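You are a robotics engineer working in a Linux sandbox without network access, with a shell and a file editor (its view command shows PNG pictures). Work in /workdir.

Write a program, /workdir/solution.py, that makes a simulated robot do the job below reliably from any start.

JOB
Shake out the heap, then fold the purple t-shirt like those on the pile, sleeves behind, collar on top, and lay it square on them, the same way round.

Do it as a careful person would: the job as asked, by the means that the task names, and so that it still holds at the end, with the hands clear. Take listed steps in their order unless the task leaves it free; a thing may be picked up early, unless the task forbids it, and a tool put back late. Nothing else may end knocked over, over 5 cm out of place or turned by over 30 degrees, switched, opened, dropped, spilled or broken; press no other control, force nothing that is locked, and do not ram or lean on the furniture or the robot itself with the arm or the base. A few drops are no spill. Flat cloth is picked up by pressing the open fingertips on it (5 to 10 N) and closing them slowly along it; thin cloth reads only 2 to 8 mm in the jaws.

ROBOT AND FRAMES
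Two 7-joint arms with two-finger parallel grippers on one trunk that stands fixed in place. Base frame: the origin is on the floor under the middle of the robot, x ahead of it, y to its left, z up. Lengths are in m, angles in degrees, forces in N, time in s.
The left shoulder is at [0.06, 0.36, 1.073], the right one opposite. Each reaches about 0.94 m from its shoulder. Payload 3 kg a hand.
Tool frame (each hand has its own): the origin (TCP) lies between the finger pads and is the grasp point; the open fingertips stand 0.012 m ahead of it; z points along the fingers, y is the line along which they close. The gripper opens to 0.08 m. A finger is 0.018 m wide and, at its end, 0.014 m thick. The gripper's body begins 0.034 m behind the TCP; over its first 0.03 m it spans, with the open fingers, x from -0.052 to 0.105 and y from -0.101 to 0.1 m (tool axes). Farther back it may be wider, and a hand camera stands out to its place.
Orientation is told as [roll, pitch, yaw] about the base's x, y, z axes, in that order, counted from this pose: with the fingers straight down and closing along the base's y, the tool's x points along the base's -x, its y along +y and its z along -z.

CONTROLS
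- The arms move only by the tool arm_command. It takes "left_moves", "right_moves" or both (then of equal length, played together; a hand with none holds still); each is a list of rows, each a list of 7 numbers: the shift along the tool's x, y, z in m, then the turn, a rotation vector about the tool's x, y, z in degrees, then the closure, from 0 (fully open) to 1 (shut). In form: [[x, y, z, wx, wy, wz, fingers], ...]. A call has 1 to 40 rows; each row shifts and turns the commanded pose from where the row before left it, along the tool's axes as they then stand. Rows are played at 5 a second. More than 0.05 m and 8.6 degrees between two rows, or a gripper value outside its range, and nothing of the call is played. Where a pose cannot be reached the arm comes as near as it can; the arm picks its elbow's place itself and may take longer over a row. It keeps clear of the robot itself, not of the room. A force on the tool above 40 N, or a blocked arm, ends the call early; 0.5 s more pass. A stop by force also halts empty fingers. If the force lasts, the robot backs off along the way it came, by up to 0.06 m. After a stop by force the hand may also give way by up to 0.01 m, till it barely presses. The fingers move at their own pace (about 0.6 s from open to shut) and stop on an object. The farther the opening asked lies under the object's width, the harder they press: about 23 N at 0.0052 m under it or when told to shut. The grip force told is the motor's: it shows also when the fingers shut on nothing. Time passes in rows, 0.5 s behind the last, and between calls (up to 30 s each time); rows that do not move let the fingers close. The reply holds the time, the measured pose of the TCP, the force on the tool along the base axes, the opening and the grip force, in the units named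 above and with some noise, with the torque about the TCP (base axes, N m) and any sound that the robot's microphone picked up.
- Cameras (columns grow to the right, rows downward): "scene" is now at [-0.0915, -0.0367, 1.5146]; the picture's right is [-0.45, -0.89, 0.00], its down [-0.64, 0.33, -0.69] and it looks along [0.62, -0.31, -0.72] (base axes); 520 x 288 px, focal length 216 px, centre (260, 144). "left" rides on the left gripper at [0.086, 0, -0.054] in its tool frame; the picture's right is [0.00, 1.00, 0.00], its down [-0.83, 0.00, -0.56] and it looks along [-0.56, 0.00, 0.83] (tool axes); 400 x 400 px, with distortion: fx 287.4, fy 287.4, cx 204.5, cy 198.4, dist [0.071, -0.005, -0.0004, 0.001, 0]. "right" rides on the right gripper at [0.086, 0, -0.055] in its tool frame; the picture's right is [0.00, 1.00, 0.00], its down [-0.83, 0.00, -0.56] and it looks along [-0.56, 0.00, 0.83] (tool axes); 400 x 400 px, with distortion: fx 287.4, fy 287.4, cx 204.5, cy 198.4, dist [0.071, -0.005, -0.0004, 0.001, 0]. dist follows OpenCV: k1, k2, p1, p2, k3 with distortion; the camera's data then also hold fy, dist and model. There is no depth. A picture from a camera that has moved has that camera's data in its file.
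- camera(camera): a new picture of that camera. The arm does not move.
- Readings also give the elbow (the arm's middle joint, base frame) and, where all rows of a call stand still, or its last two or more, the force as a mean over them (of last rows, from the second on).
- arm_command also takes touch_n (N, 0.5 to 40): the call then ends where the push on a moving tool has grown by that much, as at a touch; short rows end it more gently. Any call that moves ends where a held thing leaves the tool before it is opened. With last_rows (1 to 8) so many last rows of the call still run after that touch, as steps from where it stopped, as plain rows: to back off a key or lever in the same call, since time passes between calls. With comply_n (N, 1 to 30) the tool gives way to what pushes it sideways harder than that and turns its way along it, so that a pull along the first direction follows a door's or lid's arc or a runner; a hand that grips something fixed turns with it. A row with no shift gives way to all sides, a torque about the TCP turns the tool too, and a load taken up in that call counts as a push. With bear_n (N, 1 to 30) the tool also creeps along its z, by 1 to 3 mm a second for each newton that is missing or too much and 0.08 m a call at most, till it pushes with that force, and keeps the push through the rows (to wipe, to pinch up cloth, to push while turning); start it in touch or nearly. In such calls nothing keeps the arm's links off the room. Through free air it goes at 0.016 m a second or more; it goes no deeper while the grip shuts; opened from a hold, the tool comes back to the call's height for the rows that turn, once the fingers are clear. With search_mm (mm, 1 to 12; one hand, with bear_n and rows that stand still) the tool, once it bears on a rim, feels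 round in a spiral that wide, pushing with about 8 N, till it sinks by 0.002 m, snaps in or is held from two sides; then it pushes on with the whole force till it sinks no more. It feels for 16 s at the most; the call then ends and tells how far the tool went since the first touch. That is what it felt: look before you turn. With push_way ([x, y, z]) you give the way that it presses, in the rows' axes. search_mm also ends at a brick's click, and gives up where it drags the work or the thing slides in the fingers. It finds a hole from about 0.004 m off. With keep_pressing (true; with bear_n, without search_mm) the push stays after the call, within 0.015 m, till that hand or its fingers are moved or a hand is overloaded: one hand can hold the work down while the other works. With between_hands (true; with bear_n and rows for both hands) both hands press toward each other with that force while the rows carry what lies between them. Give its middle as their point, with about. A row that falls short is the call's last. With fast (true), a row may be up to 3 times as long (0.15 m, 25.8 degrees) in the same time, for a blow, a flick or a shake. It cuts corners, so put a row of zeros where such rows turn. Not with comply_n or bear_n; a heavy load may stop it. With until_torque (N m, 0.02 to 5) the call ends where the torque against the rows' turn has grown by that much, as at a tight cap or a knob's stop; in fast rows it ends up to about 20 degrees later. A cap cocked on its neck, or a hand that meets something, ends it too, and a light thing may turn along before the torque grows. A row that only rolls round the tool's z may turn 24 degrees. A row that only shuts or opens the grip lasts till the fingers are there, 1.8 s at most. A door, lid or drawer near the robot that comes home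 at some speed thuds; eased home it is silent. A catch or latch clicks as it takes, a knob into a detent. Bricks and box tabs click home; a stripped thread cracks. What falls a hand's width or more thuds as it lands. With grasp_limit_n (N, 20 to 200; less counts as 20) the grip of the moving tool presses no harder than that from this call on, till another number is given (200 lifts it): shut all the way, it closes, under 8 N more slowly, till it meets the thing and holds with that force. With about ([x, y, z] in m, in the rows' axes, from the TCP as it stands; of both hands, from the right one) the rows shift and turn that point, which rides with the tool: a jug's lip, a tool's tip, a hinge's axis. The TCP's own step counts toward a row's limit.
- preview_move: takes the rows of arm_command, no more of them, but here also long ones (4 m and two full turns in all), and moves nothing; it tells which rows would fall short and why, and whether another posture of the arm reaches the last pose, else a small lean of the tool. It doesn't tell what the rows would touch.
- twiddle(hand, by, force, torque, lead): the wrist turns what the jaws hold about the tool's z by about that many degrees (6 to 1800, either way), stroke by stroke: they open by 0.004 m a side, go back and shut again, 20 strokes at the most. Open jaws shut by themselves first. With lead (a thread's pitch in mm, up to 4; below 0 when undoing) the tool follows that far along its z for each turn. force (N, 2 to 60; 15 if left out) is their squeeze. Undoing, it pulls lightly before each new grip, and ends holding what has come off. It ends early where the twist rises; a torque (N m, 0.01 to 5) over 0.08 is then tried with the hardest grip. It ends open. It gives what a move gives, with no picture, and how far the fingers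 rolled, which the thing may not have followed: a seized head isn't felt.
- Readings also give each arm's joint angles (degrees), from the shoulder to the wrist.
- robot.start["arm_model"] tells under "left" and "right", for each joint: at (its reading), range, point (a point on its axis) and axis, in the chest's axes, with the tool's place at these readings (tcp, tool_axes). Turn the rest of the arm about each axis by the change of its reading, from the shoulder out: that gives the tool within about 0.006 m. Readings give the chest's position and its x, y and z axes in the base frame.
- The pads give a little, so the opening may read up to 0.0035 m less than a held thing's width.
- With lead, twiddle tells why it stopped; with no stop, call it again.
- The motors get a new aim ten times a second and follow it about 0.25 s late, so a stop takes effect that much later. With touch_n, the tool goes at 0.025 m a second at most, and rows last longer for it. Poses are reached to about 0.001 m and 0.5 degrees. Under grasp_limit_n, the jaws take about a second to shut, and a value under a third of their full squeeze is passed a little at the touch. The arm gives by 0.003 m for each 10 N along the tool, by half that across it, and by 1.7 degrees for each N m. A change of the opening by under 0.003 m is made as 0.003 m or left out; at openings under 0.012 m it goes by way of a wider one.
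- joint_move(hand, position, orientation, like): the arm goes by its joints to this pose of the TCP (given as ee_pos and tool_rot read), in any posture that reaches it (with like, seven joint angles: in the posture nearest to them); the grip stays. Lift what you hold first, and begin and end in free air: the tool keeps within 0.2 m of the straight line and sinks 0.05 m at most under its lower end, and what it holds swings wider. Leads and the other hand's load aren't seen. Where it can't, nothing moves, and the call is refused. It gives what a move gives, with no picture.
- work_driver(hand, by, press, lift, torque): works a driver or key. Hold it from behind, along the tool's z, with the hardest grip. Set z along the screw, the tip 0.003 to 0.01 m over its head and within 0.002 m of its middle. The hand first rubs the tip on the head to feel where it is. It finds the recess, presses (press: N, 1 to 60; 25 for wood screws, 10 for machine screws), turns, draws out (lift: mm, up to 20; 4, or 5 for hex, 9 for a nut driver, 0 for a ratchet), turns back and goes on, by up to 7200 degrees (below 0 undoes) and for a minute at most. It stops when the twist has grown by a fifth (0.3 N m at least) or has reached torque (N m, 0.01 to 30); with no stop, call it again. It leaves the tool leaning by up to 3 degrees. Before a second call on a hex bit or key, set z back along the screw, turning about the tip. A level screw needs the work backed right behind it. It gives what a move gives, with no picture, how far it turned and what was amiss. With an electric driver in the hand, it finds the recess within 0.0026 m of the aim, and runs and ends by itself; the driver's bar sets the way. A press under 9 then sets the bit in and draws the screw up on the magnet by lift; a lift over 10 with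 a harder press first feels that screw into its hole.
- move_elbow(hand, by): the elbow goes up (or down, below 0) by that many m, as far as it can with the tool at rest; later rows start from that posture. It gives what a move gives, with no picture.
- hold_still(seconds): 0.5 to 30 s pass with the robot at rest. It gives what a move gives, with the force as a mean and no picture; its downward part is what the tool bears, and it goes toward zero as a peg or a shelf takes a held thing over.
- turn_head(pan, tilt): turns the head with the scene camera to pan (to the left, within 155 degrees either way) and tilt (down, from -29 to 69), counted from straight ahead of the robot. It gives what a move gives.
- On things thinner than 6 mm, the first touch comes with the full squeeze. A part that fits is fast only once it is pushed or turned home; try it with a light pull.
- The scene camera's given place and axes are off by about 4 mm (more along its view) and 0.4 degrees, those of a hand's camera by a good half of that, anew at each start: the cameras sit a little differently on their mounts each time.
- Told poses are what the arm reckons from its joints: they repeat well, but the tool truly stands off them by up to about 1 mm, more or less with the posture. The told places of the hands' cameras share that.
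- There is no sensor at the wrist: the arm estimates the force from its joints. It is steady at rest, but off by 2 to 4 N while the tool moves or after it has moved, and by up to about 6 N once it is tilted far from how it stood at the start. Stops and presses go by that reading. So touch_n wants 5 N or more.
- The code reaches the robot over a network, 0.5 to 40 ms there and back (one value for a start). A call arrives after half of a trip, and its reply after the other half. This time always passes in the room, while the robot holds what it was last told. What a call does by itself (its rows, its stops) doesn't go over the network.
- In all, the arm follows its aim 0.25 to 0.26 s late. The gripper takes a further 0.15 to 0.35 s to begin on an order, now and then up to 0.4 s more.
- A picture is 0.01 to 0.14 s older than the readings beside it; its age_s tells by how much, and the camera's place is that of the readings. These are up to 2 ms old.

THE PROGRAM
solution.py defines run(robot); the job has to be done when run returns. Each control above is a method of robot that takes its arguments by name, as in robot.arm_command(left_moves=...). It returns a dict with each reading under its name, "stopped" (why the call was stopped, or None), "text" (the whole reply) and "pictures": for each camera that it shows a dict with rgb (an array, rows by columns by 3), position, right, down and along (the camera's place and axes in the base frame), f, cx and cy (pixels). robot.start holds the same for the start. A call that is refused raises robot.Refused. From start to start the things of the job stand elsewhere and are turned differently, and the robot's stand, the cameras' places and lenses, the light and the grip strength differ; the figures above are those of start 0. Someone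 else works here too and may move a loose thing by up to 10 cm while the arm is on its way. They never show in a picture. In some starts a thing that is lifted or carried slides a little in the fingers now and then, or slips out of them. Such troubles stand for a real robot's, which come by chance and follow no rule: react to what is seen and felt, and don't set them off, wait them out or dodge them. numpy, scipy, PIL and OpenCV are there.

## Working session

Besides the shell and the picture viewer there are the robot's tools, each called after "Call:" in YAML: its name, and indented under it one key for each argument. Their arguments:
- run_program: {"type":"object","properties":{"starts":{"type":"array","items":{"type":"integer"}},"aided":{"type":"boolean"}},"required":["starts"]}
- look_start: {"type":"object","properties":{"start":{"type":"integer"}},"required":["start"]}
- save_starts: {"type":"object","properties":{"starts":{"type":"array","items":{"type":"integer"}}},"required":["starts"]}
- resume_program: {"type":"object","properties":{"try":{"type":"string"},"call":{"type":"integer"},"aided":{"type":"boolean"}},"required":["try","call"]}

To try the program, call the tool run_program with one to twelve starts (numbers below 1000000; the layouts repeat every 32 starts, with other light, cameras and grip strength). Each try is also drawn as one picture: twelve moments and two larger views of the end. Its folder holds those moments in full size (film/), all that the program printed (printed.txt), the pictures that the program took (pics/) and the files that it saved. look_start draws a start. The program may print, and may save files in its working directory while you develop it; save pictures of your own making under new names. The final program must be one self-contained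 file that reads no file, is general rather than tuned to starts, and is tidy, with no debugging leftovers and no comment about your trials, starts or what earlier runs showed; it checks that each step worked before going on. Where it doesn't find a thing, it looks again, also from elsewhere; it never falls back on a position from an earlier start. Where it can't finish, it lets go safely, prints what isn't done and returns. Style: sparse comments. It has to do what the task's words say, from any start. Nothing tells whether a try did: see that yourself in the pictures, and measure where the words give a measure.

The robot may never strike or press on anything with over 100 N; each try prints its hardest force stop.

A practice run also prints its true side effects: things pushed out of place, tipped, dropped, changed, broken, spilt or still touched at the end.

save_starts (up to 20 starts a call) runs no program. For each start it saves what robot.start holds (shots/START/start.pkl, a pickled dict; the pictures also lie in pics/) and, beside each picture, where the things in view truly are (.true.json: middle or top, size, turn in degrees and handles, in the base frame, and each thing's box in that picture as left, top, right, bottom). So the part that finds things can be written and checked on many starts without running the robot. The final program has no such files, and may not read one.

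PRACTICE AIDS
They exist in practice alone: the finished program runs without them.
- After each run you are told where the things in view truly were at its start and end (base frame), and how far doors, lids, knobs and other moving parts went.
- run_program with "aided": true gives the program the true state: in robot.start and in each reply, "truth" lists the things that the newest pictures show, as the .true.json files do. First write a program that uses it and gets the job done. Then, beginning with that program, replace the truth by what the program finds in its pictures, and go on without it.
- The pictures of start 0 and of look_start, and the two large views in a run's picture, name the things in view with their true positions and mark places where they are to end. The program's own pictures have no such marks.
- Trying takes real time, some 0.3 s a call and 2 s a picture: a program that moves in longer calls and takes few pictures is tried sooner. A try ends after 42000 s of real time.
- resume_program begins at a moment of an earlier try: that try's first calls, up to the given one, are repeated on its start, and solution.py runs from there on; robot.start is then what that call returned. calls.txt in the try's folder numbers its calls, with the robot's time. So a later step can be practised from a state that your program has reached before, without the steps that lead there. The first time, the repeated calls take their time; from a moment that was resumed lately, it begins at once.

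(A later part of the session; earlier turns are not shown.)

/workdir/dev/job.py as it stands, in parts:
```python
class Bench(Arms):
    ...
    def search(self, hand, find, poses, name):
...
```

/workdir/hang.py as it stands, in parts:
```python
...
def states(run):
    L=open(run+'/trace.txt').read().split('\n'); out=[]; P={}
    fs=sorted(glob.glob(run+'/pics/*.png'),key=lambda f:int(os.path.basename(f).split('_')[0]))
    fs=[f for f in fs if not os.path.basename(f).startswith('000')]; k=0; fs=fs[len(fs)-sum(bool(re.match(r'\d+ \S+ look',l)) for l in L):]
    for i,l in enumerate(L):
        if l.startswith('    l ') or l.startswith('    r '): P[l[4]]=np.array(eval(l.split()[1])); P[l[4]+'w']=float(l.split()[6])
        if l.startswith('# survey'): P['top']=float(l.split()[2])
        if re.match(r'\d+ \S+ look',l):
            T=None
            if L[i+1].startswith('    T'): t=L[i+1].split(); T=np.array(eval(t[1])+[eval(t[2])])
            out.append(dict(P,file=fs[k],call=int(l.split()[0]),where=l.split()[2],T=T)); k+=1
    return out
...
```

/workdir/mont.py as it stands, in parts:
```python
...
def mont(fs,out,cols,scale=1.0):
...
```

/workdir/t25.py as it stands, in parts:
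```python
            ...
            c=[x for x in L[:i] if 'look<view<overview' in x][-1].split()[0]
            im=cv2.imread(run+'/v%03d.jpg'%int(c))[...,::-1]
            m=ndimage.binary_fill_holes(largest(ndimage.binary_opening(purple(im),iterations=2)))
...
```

View /workdir/pics/m.png

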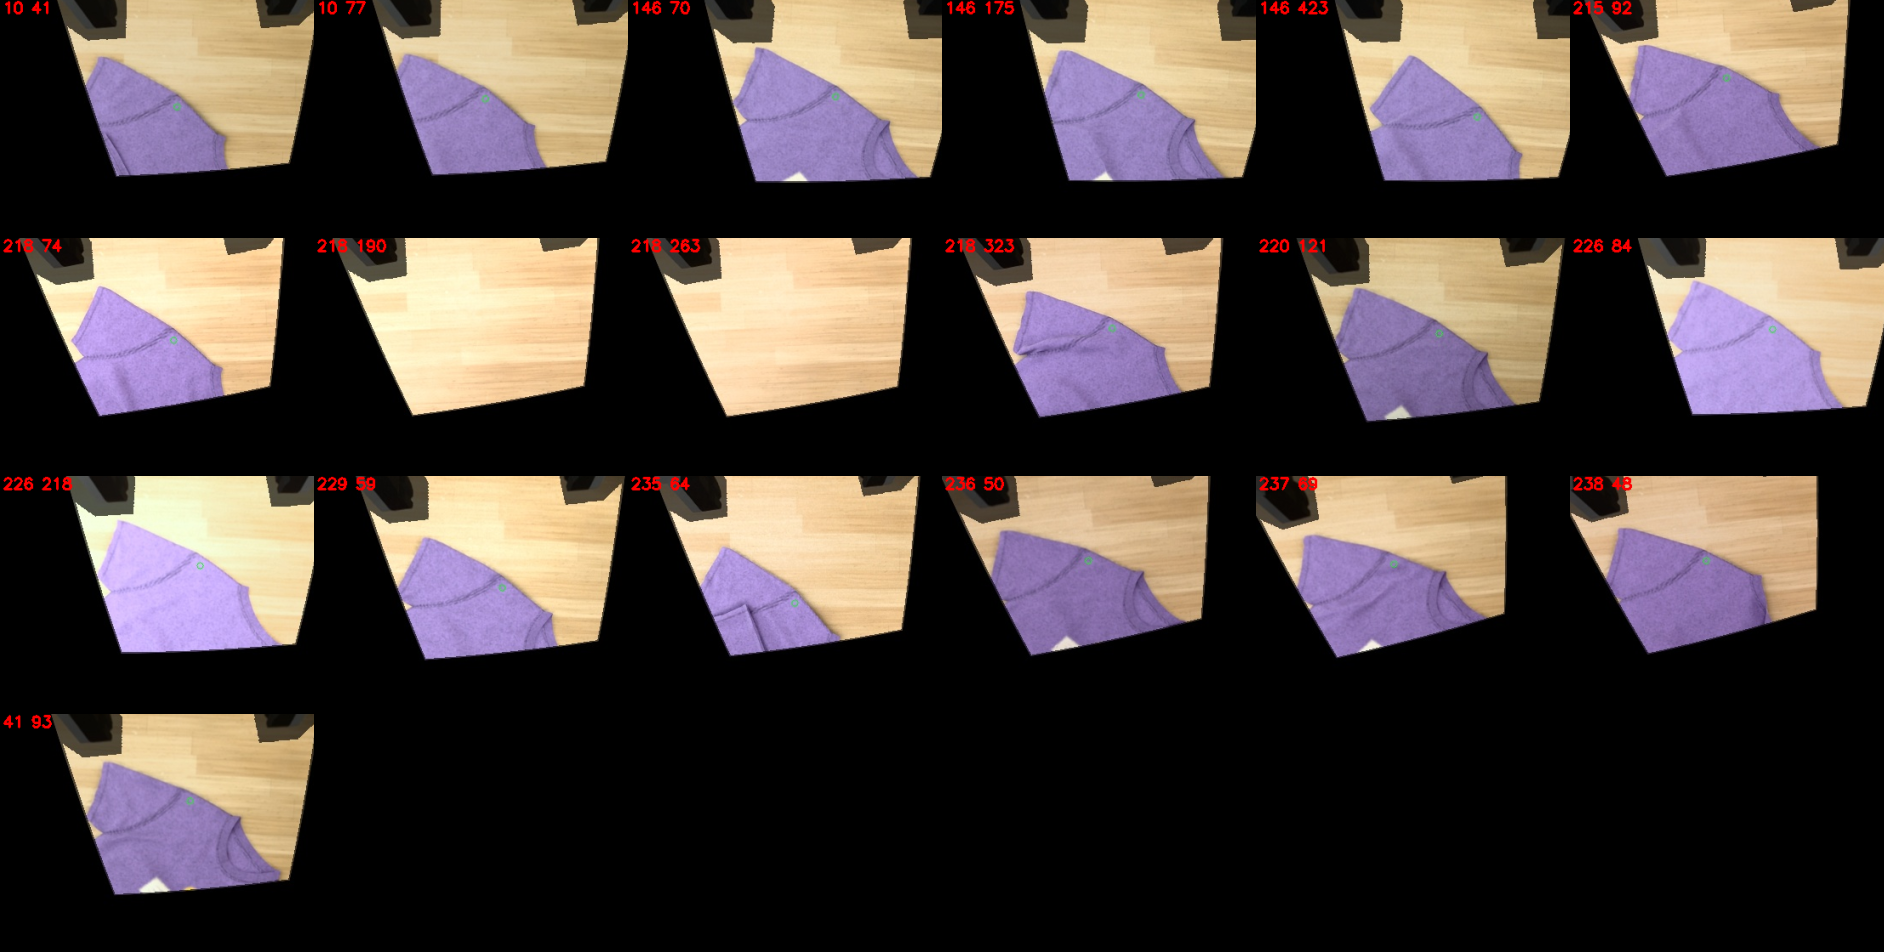

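```bash
cd /workdir; grep -c "not in view" runs/0{29,32,33,34,35,36}_*/printed.txt | grep -v ':0'; cat runs/0{32,33,35,36}_*/printed.txt | cut -c1-70 | sed 's/row [0-9]*//' | sort | uniq -c; cat > t48.py <<'EOF'
from hang import *
ims=[]
for run in sorted(glob.glob('runs/036_*')):
    S=states(run); L=open(run+'/trace.txt').read()
    for i,s in enumerate(S):
        if 'watch' in s['where'] and re.search(r'\n(%d|%d) \S+ watch<take_shoulder'%(s['call']-1,s['call']-2),L):
            im=cv2.imread(run+'/v%03d.jpg'%s['call'])[110:390,150:520]; cv2.putText(im,run[14:]+' %d'%s['call'],(3,15),0,0.6,(0,0,255),2); ims.append(im)
mont(ims,'pics/m.png',6,0.85)
EOF
python3 t48.py; sed -n '715,800p' runs/036_start218/trace.txt | cut -c1-130
```

```text
runs/029_start145/printed.txt:1
runs/029_start152/printed.txt:1
runs/032_start176/printed.txt:1
runs/033_start209/printed.txt:3
runs/035_start216/printed.txt:1
runs/035_start226/printed.txt:18
runs/036_start218/printed.txt:2
      3 Not done: the pile is not back in its place.
      7 Not done: the shirt does not lie neatly folded on the pile.
      1 fold: stopped in  (right hand): the force on the tool passed its 
      1 fold: stopped in  (right hand): the held thing left the tool; th
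     14 fold: the left hand fell short
      1 fold: the left hand holds nothing
      4 fold: the packet has a pleat
     15 fold: the pile is not in view
      2 fold: the shirt did not open out
     12 fold: the shirt does not lie neatly on the pile
      4 fold: the shirt is not in view
      1 fold: the shirt would not lie flat
      4 fold: the shirt's front does not show
      3 tidy: the left hand fell short
      6 tidy: the pile is not in view
259 500.8 look<spread<take_corner ['scene']
# spread 0.7666 0.048 3.208
# hang 0.7666 0.0245 [hem,far cuff]
# hold [hem,far cuff]
260 505.6 take_shoulder<open_out<make_strip 12:42:46 
    l [0.4346,0.2055,0.9162] [0,-0,-57] F [-0.5,-1.1,0.5] w 0.003 13.3 e [0.09,0.33,1.4] q [6,-9,17,155,5,34,-38]
    r [0.4678,-0.5614,0.9165] [0,0,62] F [-0.1,1.4,0.5] w 0.0038 29.0 e [0.13,-0.4,1.39] q [4,-1,-30,146,-1,35,-88]
    ! stops so far: 1, the hardest at 356 N
261 507.1 release<watch<take_shoulder 12:43:01 
    l [0.4347,0.2056,0.9162] [0,-0,-57] F [-1.1,-0.9,1.3] w 0.003 13.8 e [0.09,0.33,1.4] q [6,-9,17,155,5,34,-38]
    r [0.4676,-0.5616,0.9564] [0,0,62] F [-0.4,1.5,-1.1] w 0.0397 0.1 e [0.1,-0.4,1.4] q [3,-7,-30,144,-5,42,-85]
    ! stops so far: 1, the hardest at 356 N
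262 509.4 watch<take_shoulder<open_out 12:43:23 
    l [0.4346,0.2056,0.9158] [0,-0,-57] F [-1.1,-0.5,0.6] w 0.003 13.5 e [0.09,0.33,1.4] q [6,-9,17,155,5,33,-38]
    r [0.6867,-0.2531,1.044] [0,12,10] F [-1.6,1.4,-1.1] w 0.0799 0.1 e [0.26,-0.3,1.33] q [23,25,-17,87,6,81,-4]
    ! stops so far: 1, the hardest at 356 N
263 509.4 look<view<watch ['right']
# TROUBLE the shirt is not in view
264 516.1 set_down<clear_table<fold 12:44:44 
    l [0.6695,-0.1254,0.875] [-0,-10,-38] F [-1.4,-1,0.6] w 0.003 13.4 e [0.32,0.21,1.21] q [23,52,21,75,-22,47,11]
    r [0.4866,-0.5107,1.045] [-0,0,50] F [-2.1,0,0.8] w 0.0799 0.1 e [0.05,-0.4,1.4] q [10,-17,-28,139,-9,56,-62]
    ! stops so far: 1, the hardest at 356 N
265 517.8 release<set_down<clear_table 12:45:11 
    l [0.6701,-0.1252,0.9546] [-0,-10,-38] F [-2.1,-0.6,-0.9] w 0.04 0.1 e [0.31,0.22,1.24] q [23,46,23,73,-20,55,9]
    r [0.4868,-0.5108,1.045] [-0,0,50] F [-2.1,0.2,0.4] w 0.0799 0.1 e [0.05,-0.4,1.4] q [10,-17,-28,139,-9,56,-62]
    ! stops so far: 1, the hardest at 356 N
266 520.2 overview<pick_up<open_out 12:45:28 
    l [0.543,0.0283,1.195] [0,8,2] F [-1.5,-0.1,2.2] w 0.0799 0.1 e [0.18,0.3,1.37] q [13,10,22,88,1,90,37]
    r [0.5613,-0.4086,1.196] [0,8,3] F [-0.7,-0.8,-0.7] w 0.0799 0.2 e [0.11,-0.37,1.39] q [11,-6,-15,105,-2,88,-7]
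    ! stops so far: 1, the hardest at 356 N
# repose left [13,9.6,22.1,87.6,1.2,89.8,37.4] [34.48,0,0,87.6,0,89.8,36.98]
267 522.3 repose<unwind<overview 12:45:30 
    l [0.5426,0.029,1.195] [0,8,2] F [-1.3,-0.3,1.2] w 0.0799 0.0 e [0.17,0.29,1.37] q [33,9,-1,88,5,90,35]
    r [0.561,-0.4098,1.196] [0,8,3] F [-0.9,-1.1,1.2] w 0.0799 0.0 e [0.11,-0.37,1.39] q [11,-6,-15,105,-2,88,-7]
    ! stops so far: 1, the hardest at 356 N
268 522.3 look<view<overview ['left']
269 522.3 look<view<overview ['right']
270 524.8 pick_up<open_out<make_strip 12:45:41 
    l [0.4534,0.2458,1.046] [-0,0,-50] F [-1,-0.6,2.2] w 0.0799 0.1 e [0.02,0.4,1.4] q [27,-23,-10,146,-5,57,-30]
    r [0.6367,-0.0994,0.7892] [-0,0,0] F [-1.1,0.7,3.3] w 0.0799 0.0 e [0.3,-0.24,1.27] q [28,39,-3,107,4,35,22]
    ! stops so far: 1, the hardest at 356 N
271 526.5 grip<pick_up<open_out 12:46:07 
    l [0.4534,0.2453,1.046] [-0,0,-50] F [-1.2,-0.1,1.9] w 0.0799 0.0 e [0.02,0.4,1.4] q [27,-23,-10,146,-5,57,-30]
    r [0.6363,-0.1001,0.7877] [-0,0,0] F [-1,-0.6,2.2] w 0.0319 2.1 e [0.3,-0.24,1.27] q [28,39,-4,107,4,34,22]
    ! stops so far: 1, the hardest at 356 N
272 528.8 overview<pick_up<open_out 12:46:45 
    l [0.5437,0.0297,1.195] [0,8,3] F [-1.9,0.2,0.1] w 0.0799 0.1 e [0.17,0.29,1.37] q [30,9,2,88,4,90,35]
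    r [0.5621,-0.4107,1.195] [0,8,2] F [-1.5,1,1.1] w 0.0799 0.0 e [0.11,-0.37,1.4] q [10,-5,-14,105,-2,88,-7]
    ! stops so far: 1, the hardest at 356 N
273 528.8 look<view<overview ['left']
274 528.8 look<view<overview ['right']
275 531.1 pick_up<open_out<make_strip 12:46:56 
    l [0.4548,0.2456,1.047] [0,0,-50] F [-0.3,-0.4,0.4] w 0.0799 0.1 e [0.03,0.39,1.4] q [27,-22,-11,146,-5,57,-30]
    r [0.5627,-0.4107,1.195] [0,8,2] F [-2,0,0.4] w 0.0799 0.0 e [0.11,-0.37,1.4] q [10,-5,-14,105,-2,88,-7]
    ! stops so far: 1, the hardest at 356 N
276 534.3 pinch<pick_up<open_out 12:47:17 
    l [0.4549,0.2455,1.047] [0,0,-50] F [-0.8,-0.6,0.1] w 0.0799 0.0 e [0.03,0.39,1.4] q [27,-22,-11,146,-5,57,-30]
    r [0.6935,-0.2937,0.768] [-0,0,106] F [0.2,0.7,1.6] w 0.0699 0.1 e [0.33,-0.32,1.25] q [8,42,-2,106,2,32,-102]
    ! stops so far: 1, the hardest at 356 N
277 537.8 grip<gather<pinch 12:48:11 
    l [0.4548,0.2456,1.047] [0,0,-50] F [-1.5,-0.6,0] w 0.0799 0.1 e [0.03,0.39,1.4] q [27,-22,-11,146,-5,57,-30]
    r [0.6948,-0.2939,0.7649] [-0,0,106] F [-1.5,0.9,5.5] w 0.0086 30.0 e [0.33,-0.33,1.25] q [8,42,-2,105,2,32,-102]
    ! stops so far: 1, the hardest at 356 N
278 543.9 shake<hang_by_tails<open_out 12:49:35 
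    l [0.4532,0.2468,1.046] [0,0,-50] F [0,-0.4,1.3] w 0.0799 0.0 e [0.02,0.39,1.4] q [27,-23,-11,146,-5,57,-30]
    r [0.6024,-0.0971,1.593] [-0,-53,26] F [2.3,1.3,-2.5] w 0.0078 28.4 e [0.14,-0.32,1.39] q [14,2,12,58,-0,67,-0]
    ! stops so far: 1, the hardest at 356 N
279 543.9 look<shake<hang_by_tails ['scene']
# length 0.534
280 547.4 take_tail<hang_by_tails<open_out 12:50:36 
    l [0.4532,0.2469,1.046] [0,0,-50] F [-0.2,-0.4,0.6] w 0.0799 0.1 e [0.02,0.39,1.4] q [27,-23,-11,146,-5,57,-30]
    r [0.6105,-0.3868,1.089] [0,-20,-3] F [0.3,1.3,-1] w 0.0078 27.5 e [0.09,-0.36,1.4] q [-1,-9,-2,133,-0,36,0]
    ! stops so far: 1, the hardest at 356 N
281 550.9 take_tail<hang_by_tails<open_out 12:51:18 
    l [0.453,0.2465,1.046] [0,0,-50] F [-0.2,-0.9,1.1] w 0.0799 0.0 e [0.02,0.39,1.4] q [27,-23,-10,146,-5,57,-30]
    r [0.5975,-0.0387,1.016] [0,8,-0] F [-0.3,0.1,0.8] w 0.0799 0.2 e [0.23,-0.28,1.34] q [22,20,8,98,1,68,30]
    ! stops so far: 1, the hardest at 356 N
282 550.9 look<view<take_tail ['right']
283 554.1 pinch<take_tail<hang_by_tails 12:51:35 
    l [0.453,0.2466,1.046] [0,0,-50] F [-0.6,-0.8,1.1] w 0.0799 0.0 e [0.02,0.39,1.4] q [27,-23,-10,146,-5,57,-30]
    r [0.5096,-0.1535,0.7645] [-0,0,-69] F [0.2,0.4,-0.4] w 0.0551 0.1 e [0.26,-0.26,1.32] q [27,27,-2,136,3,17,91]
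    ! stops so far: 1, the hardest at 356 N
284 556.2 grip<gather<pinch 12:52:00 stopped in row 9 (right hand): the force on the tool passed its limit at 40 N (the readings a
    l [0.453,0.2466,1.046] [0,0,-50] F [-0.7,-0.8,1] w 0.0799 0.0 e [0.02,0.39,1.4] q [27,-23,-10,146,-5,57,-30]
    r [0.5104,-0.1533,0.7576] [-0,0,-69] F [-0.6,0.3,-0.9] w 0.0043 30.5 e [0.26,-0.26,1.31] q [27,28,-2,136,3,16,91]
    ! stops so far: 2, the hardest at 356 N
```

View /workdir/pics/m.png

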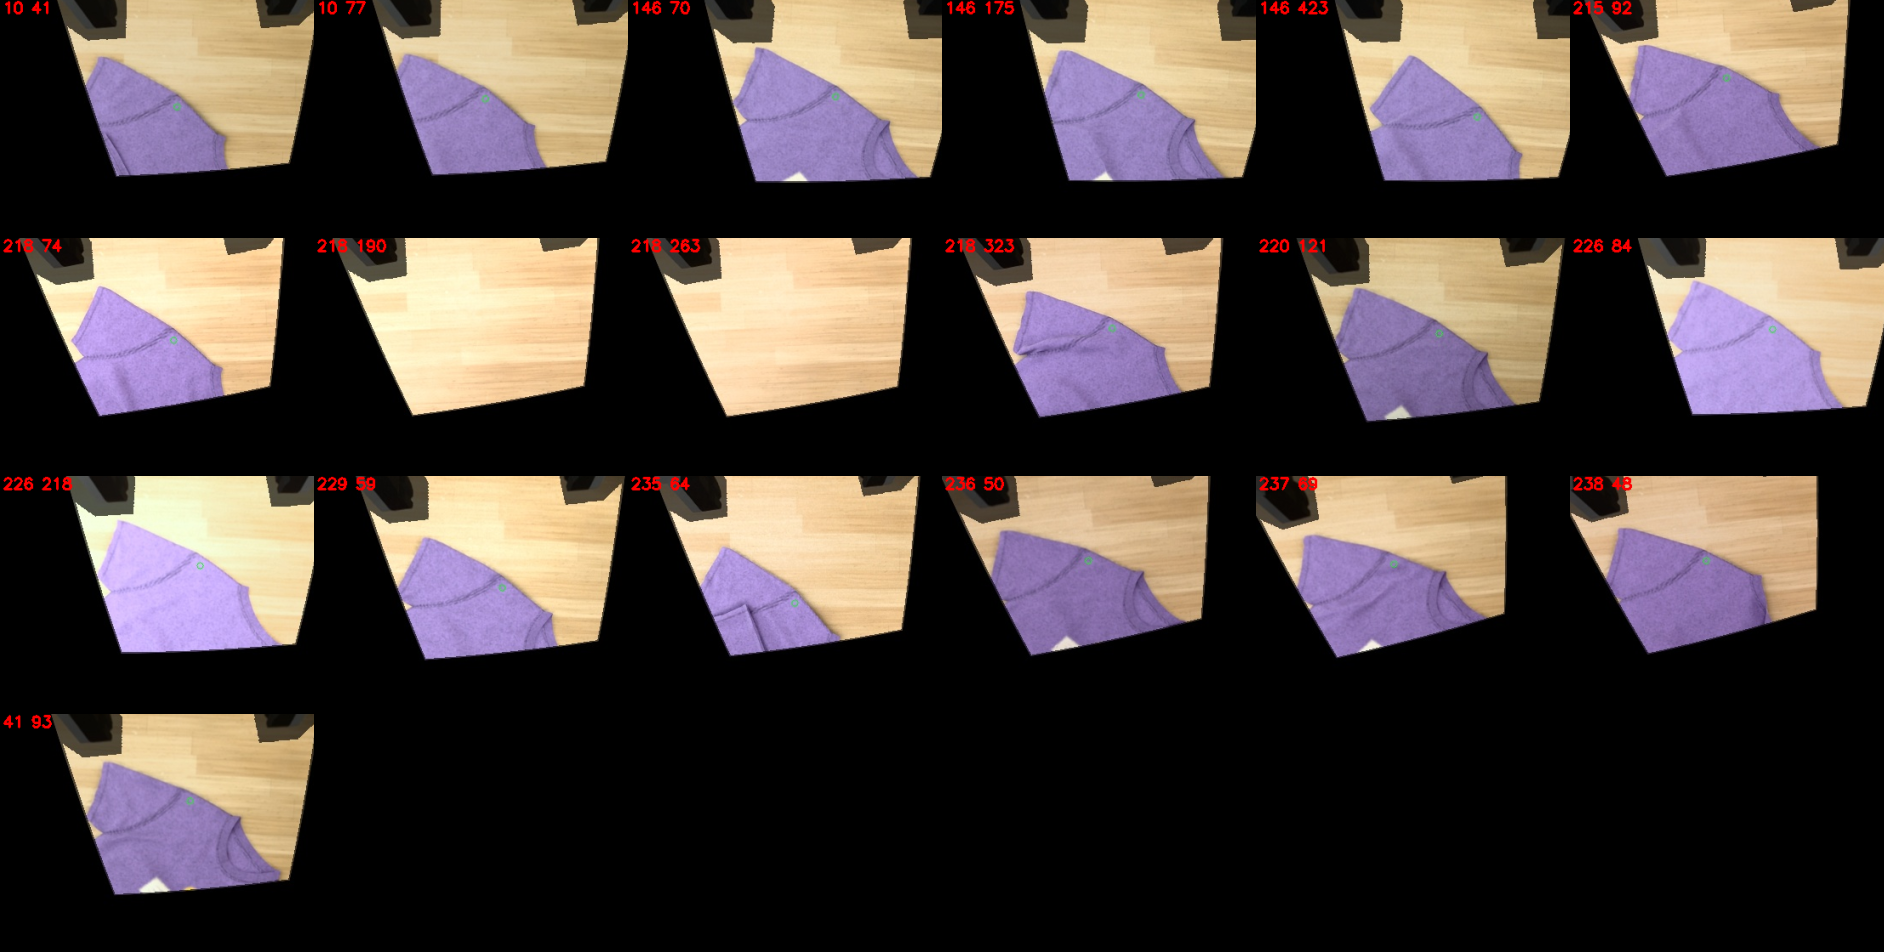

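```bash
cd /workdir && ls && wc -l dev/*.py && cat build.sh && cat dev/base.py
```

```text
__pycache__
build.sh
cls.py
db.py
dbl.py
dev
dev_023
dev_024
dev_026
dev_027
dev_028
dev_029
dev_032
dev_033
dev_035
dev_036
e35.py
e36.py
e37.py
e38.py
ed.py
edges.py
feat.py
feet.py
fin.py
final_035.py
gaps.py
hang.py
ik.py
jaws.py
mk.sh
mkx.py
mock
mock.py
mont.py
ortho0.py
p1.py
pics
pinches.py
raw.py
rays_helper.py
replays
res.py
res2.py
runs
shots
show.py
sm.sh
smoke.py
solution.py
st2.py
start0
story.py
swiv.py
t1.py
t10.py
t11.py
t12.py
t13.py
t14.py
t15.py
t16.py
t17.py
t18.py
t19.py
t2.py
t20.py
t21.py
t22.py
t23.py
t24.py
t25.py
t3.py
t30.py
t31.py
t32.py
t33.py
t34.py
t35.py
t36.py
t37.py
t38.py
t39.py
t4.py
t40.py
t41.py
t42.py
t43.py
t44.py
t45.py
t46.py
t47.py
t48.py
t5.py
t6.py
t7.py
t8.py
t9.py
tools.py
tr.py
unused.py
vs.py
vv.py
   260 dev/base.py
   187 dev/base_old.py
    16 dev/col.py
    43 dev/dbg.py
    19 dev/e1.py
    59 dev/e2.py
    37 dev/e3.py
    12 dev/e4.py
   151 dev/e5.py
    31 dev/e6.py
   724 dev/job.py
   417 dev/job_old.py
    50 dev/pile.py
   140 dev/shirt.py
   117 dev/vis.py
    15 dev/x1.py
     2 dev/x10.py
    37 dev/x2.py
    31 dev/x3.py
    23 dev/x4.py
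    21 dev/x5.py
     3 dev/x6.py
    27 dev/x7.py
    11 dev/x8.py
    45 dev/x9.py
  2478 total
#!/bin/bash
cd /workdir
if [ "$1" = final ]; then cat dev/base.py dev/vis.py dev/shirt.py dev/pile.py dev/job.py | grep -v '#D$' > solution.py
else cat dev/base.py dev/vis.py dev/shirt.py dev/pile.py dev/job.py dev/dbg.py $1 > solution.py; fi
python3 -m py_compile solution.py
"""Shakes out the purple t-shirt, folds it with the sleeves behind and lays it square on the pile, collar up."""
import contextlib

import cv2
import numpy as np
from scipy import ndimage, optimize
from scipy.spatial.transform import Rotation as Rot

HANDS = ("left", "right")
OTHER = {"left": "right", "right": "left"}
SIDE = {"left": 1.0, "right": -1.0}
SHOULDER = {h: np.array([0.06, 0.36 * SIDE[h], 1.073]) for h in HANDS}
DOWN = np.diag([-1.0, 1.0, -1.0])
UP = np.array([0.0, 0.0, 1.0])
TIP = 0.012
CELL = 0.002
REACH = 0.695
PATIENCE = 1300
PILE = np.array([0.345, 0.275])
BEND = (300, 260)
PALM = np.array([(x, y, -0.034) for x, side in ((-0.052, 0.025), (-0.03, 0.101), (0.03, 0.101), (0.07, 0.025), (0.105, 0.025))
                 for y in np.linspace(-side, side, 9)])


class Trouble(Exception):
    pass


def unit(v):
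    v = np.asarray(v, float)
    return v / (np.linalg.norm(v) + 1e-12)


def at(xy, z):
    return np.array([xy[0], xy[1], z], float)


def way(degrees):
    return np.array([np.cos(np.radians(degrees)), np.sin(np.radians(degrees))])


def bearing(v):
    return float(np.degrees(np.arctan2(v[1], v[0])))


def wrap(degrees):
    return (degrees + 180.0) % 360.0 - 180.0


def rpy(roll=0, pitch=0, yaw=0):
    return Rot.from_euler("xyz", [roll, pitch, yaw], degrees=True).as_matrix() @ DOWN


def aim(heading, tilt=0.0, roll=0.0):
    """Fingers raised by tilt from straight down toward heading, then rolled about themselves."""
    return Rot.from_euler("zyz", [roll, -tilt, heading], degrees=True).as_matrix() @ DOWN


def azimuth(hand, p):
    return bearing(np.asarray(p)[:2] - SHOULDER[hand][:2])


def stretch(hand, p, R):
    """Distance from the shoulder to the wrist for this pose of the tool."""
    v = np.asarray(p) - 0.207 * R[..., 2] - SHOULDER[hand]
    along = np.sum(v * R[..., 2], -1)
    return np.hypot(along, np.sqrt(abs(np.sum(v * v, -1) - along ** 2)) - 0.088)


def lean(hand, p, R, reach=REACH):
    """R, leant outward from the shoulder as little as brings p within reach."""
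    if stretch(hand, p, R) <= reach:
        return R
    axis = at(way(azimuth(hand, p) - 90), 0)
    options = Rot.from_rotvec(np.radians(np.arange(110))[:, None] * axis).as_matrix() @ R
    lengths = stretch(hand, p, options)
    return options[np.argmax((lengths <= reach) | (np.diff(lengths, append=9) > -0.0003))]


def wrist_turn(hand, p, heading):
    """How far this heading turns the last joint from the middle of its range."""
    return wrap(heading - azimuth(hand, p) + 45 * SIDE[hand])


def to_angles(hand, p, R):
    """The swing of the fingers from straight down (two numbers) and their heading, unwrapped for the wrist."""
    swing = unit(np.cross(-UP, R[:, 2])) * np.degrees(np.arccos(np.clip(-R[2, 2], -1, 1)))
    heading = bearing(-Rot.from_rotvec(-swing, degrees=True).apply(R[:, 0]))
    return at(swing, wrist_turn(hand, p, heading) + azimuth(hand, p) - 45 * SIDE[hand])


def from_angles(angles):
    return Rot.from_rotvec(at(angles, 0), degrees=True).as_matrix() @ aim(angles[2])


class Frame:
    """Level axes: the first runs along heading, the second to the right of it."""

    def __init__(self, origin, heading):
        self.origin, self.heading = np.asarray(origin, float)[:2], heading
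        self.axes = np.array([way(heading), way(heading - 90)])

    def place(self, points):
        return self.origin + np.asarray(points, float) @ self.axes

    def local(self, points):
        return (np.asarray(points, float)[..., :2] - self.origin) @ self.axes.T


def project(pic, points):
    d = np.asarray(points, float) - pic["position"]
    z = np.maximum(d @ pic["along"], 1e-3)
    x, y = d @ pic["right"] / z, d @ pic["down"] / z
    if "dist" in pic:
        k1, k2, p1, p2, _ = pic["dist"]
        r = np.minimum(x * x + y * y, 3.0)
        k = 1 + k1 * r + k2 * r * r
        x, y = x * k + 2 * p1 * x * y + p2 * (r + 2 * x * x), y * k + p1 * (r + 2 * y * y) + 2 * p2 * x * y
    return np.stack([pic["cx"] + pic["f"] * x, pic["cy"] + pic.get("fy", pic["f"]) * y], -1)


def channels(rgb):
    return np.moveaxis(cv2.GaussianBlur(rgb, (3, 3), 0).astype(np.float32) + 4, -1, 0)


def purple(rgb):
    r, g, b = channels(rgb)
    return (b > 1.13 * g) & (r > 0.98 * g) & (r < 1.15 * b)


def teal(rgb):
    r, g, b = channels(rgb)
    return (g > 1.4 * r) & (b > 1.2 * r)


def colour_cast(rgb):
    """How many pixels show the shirt, and the gains that give it its colour in white light."""
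    r, g, b = channels(rgb)
    shirt = largest(ndimage.binary_opening((abs(np.log(r * b / g ** 2) - 0.8) < 0.45) & (r < 1.5 * b) & (b > 50), iterations=2))
    warmth = np.median((r / b)[shirt]) / 0.8 if shirt.any() else 1.0
    return shirt.sum(), (warmth ** -0.5, 1.0, warmth ** 0.5)


def largest(mask):
    labels, n = ndimage.label(mask)
    if n == 0:
        return mask
    return labels == 1 + np.argmax(np.bincount(labels.ravel())[1:])


class Arms:
    def __init__(self, robot):
        self.robot = robot
        self.state = dict(robot.start)
        self.cast = dict.fromkeys((*HANDS, "scene"), (1500, (1.0, 1.0, 1.0)))
        self.closure = {h: 1.0 if self.width(h) < 0.025 else 1 - self.width(h) / 0.08 for h in HANDS}

    def note(self, reply):
        self.state.update(reply)
        return reply

    def pos(self, hand):
        return np.array(self.state[hand + "_ee_pos"], float)

    def rot(self, hand):
        return rpy(*self.state[hand + "_tool_rot"])

    def width(self, hand):
        return self.state[hand + "_width"]

    def span(self):
        return np.linalg.norm(self.pos("left") - self.pos("right"))

    def force(self, hand):
        return np.array(self.state[hand + "_contact_force"], float)

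    def look(self, camera):
        pic = dict(self.note(self.robot.camera(camera=camera))["pictures"][camera])
        self.cast[camera] = max(self.cast[camera], colour_cast(pic["rgb"]))
        pic["rgb"] = np.minimum(pic["rgb"] * np.array(self.cast[camera][1]) + 0.5, 255).astype(np.uint8)
        if camera in HANDS:
            pic["fingers"] = finger_corners(self.pos(camera), self.rot(camera), self.width(camera))
        return pic

    def play(self, tracks, **options):
        """Plays a list of (position, rotation, closure) for each hand, five a second, and checks the arrival."""
        rows = {}
        for hand, track in tracks.items():
            p, R = self.pos(hand), self.rot(hand)
            rows[hand] = []
            for q, S, closure in track:
                turn = Rot.from_matrix(R.T @ S).as_rotvec(degrees=True)
                rows[hand].append([*map(float, R.T @ (q - p)), *map(float, turn), float(np.clip(closure, 0, 1))])
                if np.linalg.norm(q - p) > 0.049 or np.linalg.norm(turn) > 8.5:
                    options["fast"] = True
                p, R = q, S
                self.closure[hand] = closure
        for i in range(0, len(next(iter(rows.values()))), 40):
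            reply = self.note(self.robot.arm_command(**{h + "_moves": r[i:i + 40] for h, r in rows.items()}, **options))
            if "touch_n" in options:
                return reply
            if reply["stopped"]:
                raise Trouble(reply["stopped"])
            for hand, track in tracks.items():
                miss = self.pos(hand) - track[:i + 40][-1][0]
                if np.linalg.norm(miss) > (0.05 if "bear_n" in options else 0.025):
                    raise Trouble(f"the {hand} hand fell short")
        return reply

    def path(self, *legs, **options):
        """Each leg gives (position, rotation, closure) for its hands; what is left out stays."""
        hands = [h for h in HANDS if any(h in leg for leg in legs)]
        now = {h: (self.pos(h), self.rot(h), self.closure[h]) for h in hands}
        tracks = {h: [] for h in hands}
        for leg in legs:
            count, ends = leg.get("rows", 1), {}
            for h in hands:
                goal = [old if new is None else new for old, new in zip(now[h], [*leg.get(h, ()), None, None, None])]
                ends[h] = [np.r_[p, to_angles(h, p, R), c] for p, R, c in (now[h], goal)]
                change = ends[h][1] - ends[h][0]
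                count = max(count, 5 * np.linalg.norm(change[:3]) / leg.get("speed", 0.4),
                            5 * np.linalg.norm(change[3:6]) / leg.get("spin", 75.0))
            share = np.linspace(0, 1, int(np.ceil(count)) + 1)[1:]
            eased = share - leg.get("ease", 0.6) * np.sin(2 * np.pi * share) / (2 * np.pi)
            for h, (first, last) in ends.items():
                tracks[h] += [(v[:3], lean(h, v[:3], from_angles(v[3:6]), REACH + 0.012), v[6])
                              for v in first + eased[:, None] * (last - first)]
                now[h] = tracks[h][-1]
        return self.play(tracks, **options)

    def raise_elbows(self):
        """Brings back an elbow that has swung out to the side."""
        for hand in HANDS:
            wrist = self.pos(hand) - 0.207 * self.rot(hand)[:, 2]
            if abs((self.state[hand + "_elbow"] - SHOULDER[hand])[:2] @ way(azimuth(hand, wrist) + 90)) > 0.09:
                with contextlib.suppress(self.robot.Refused):
                    self.note(self.robot.move_elbow(hand=hand, by=0.3))

    def repose(self, hand, p, R, swing=0):
        """Goes to a pose by the joints, in the arm's plain posture with the upper arm twisted outward by swing."""
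        angles = self.state[hand + "_joint angles"]
        like = [-SIDE[hand] * azimuth(hand, p) - swing, 0, swing, angles[3], 0, max(angles[5], 40),
                SIDE[hand] * wrist_turn(hand, p, to_angles(hand, p, R)[2]) - 45]
        orientation = Rot.from_matrix(R @ DOWN).as_euler("xyz", degrees=True)
        with contextlib.suppress(self.robot.Refused):
            dbg("repose", hand, angles, like)  #D
            self.note(self.robot.joint_move(hand=hand, position=p.tolist(), orientation=orientation.tolist(), like=[*map(float, like)]))

    def unwind(self, hand, swing=0, slack=22):
        angles = self.state[hand + "_joint angles"]
        if abs(angles[2] - swing) > slack or abs(angles[4]) > 110:
            self.repose(hand, self.pos(hand), self.rot(hand), swing)

    def move(self, **leg):
        return self.path(leg)

    def grip(self, hands, closures, **options):
        """Steps the fingers through the closures; the tool rocks a little so that no row waits for them."""
        return self.play({h: [(self.pos(h) + 0.001 * self.rot(h)[:, 0] * ((i + 1) % 2), self.rot(h), c)
                              for i, c in enumerate(closures)] for h in hands}, **options)
```

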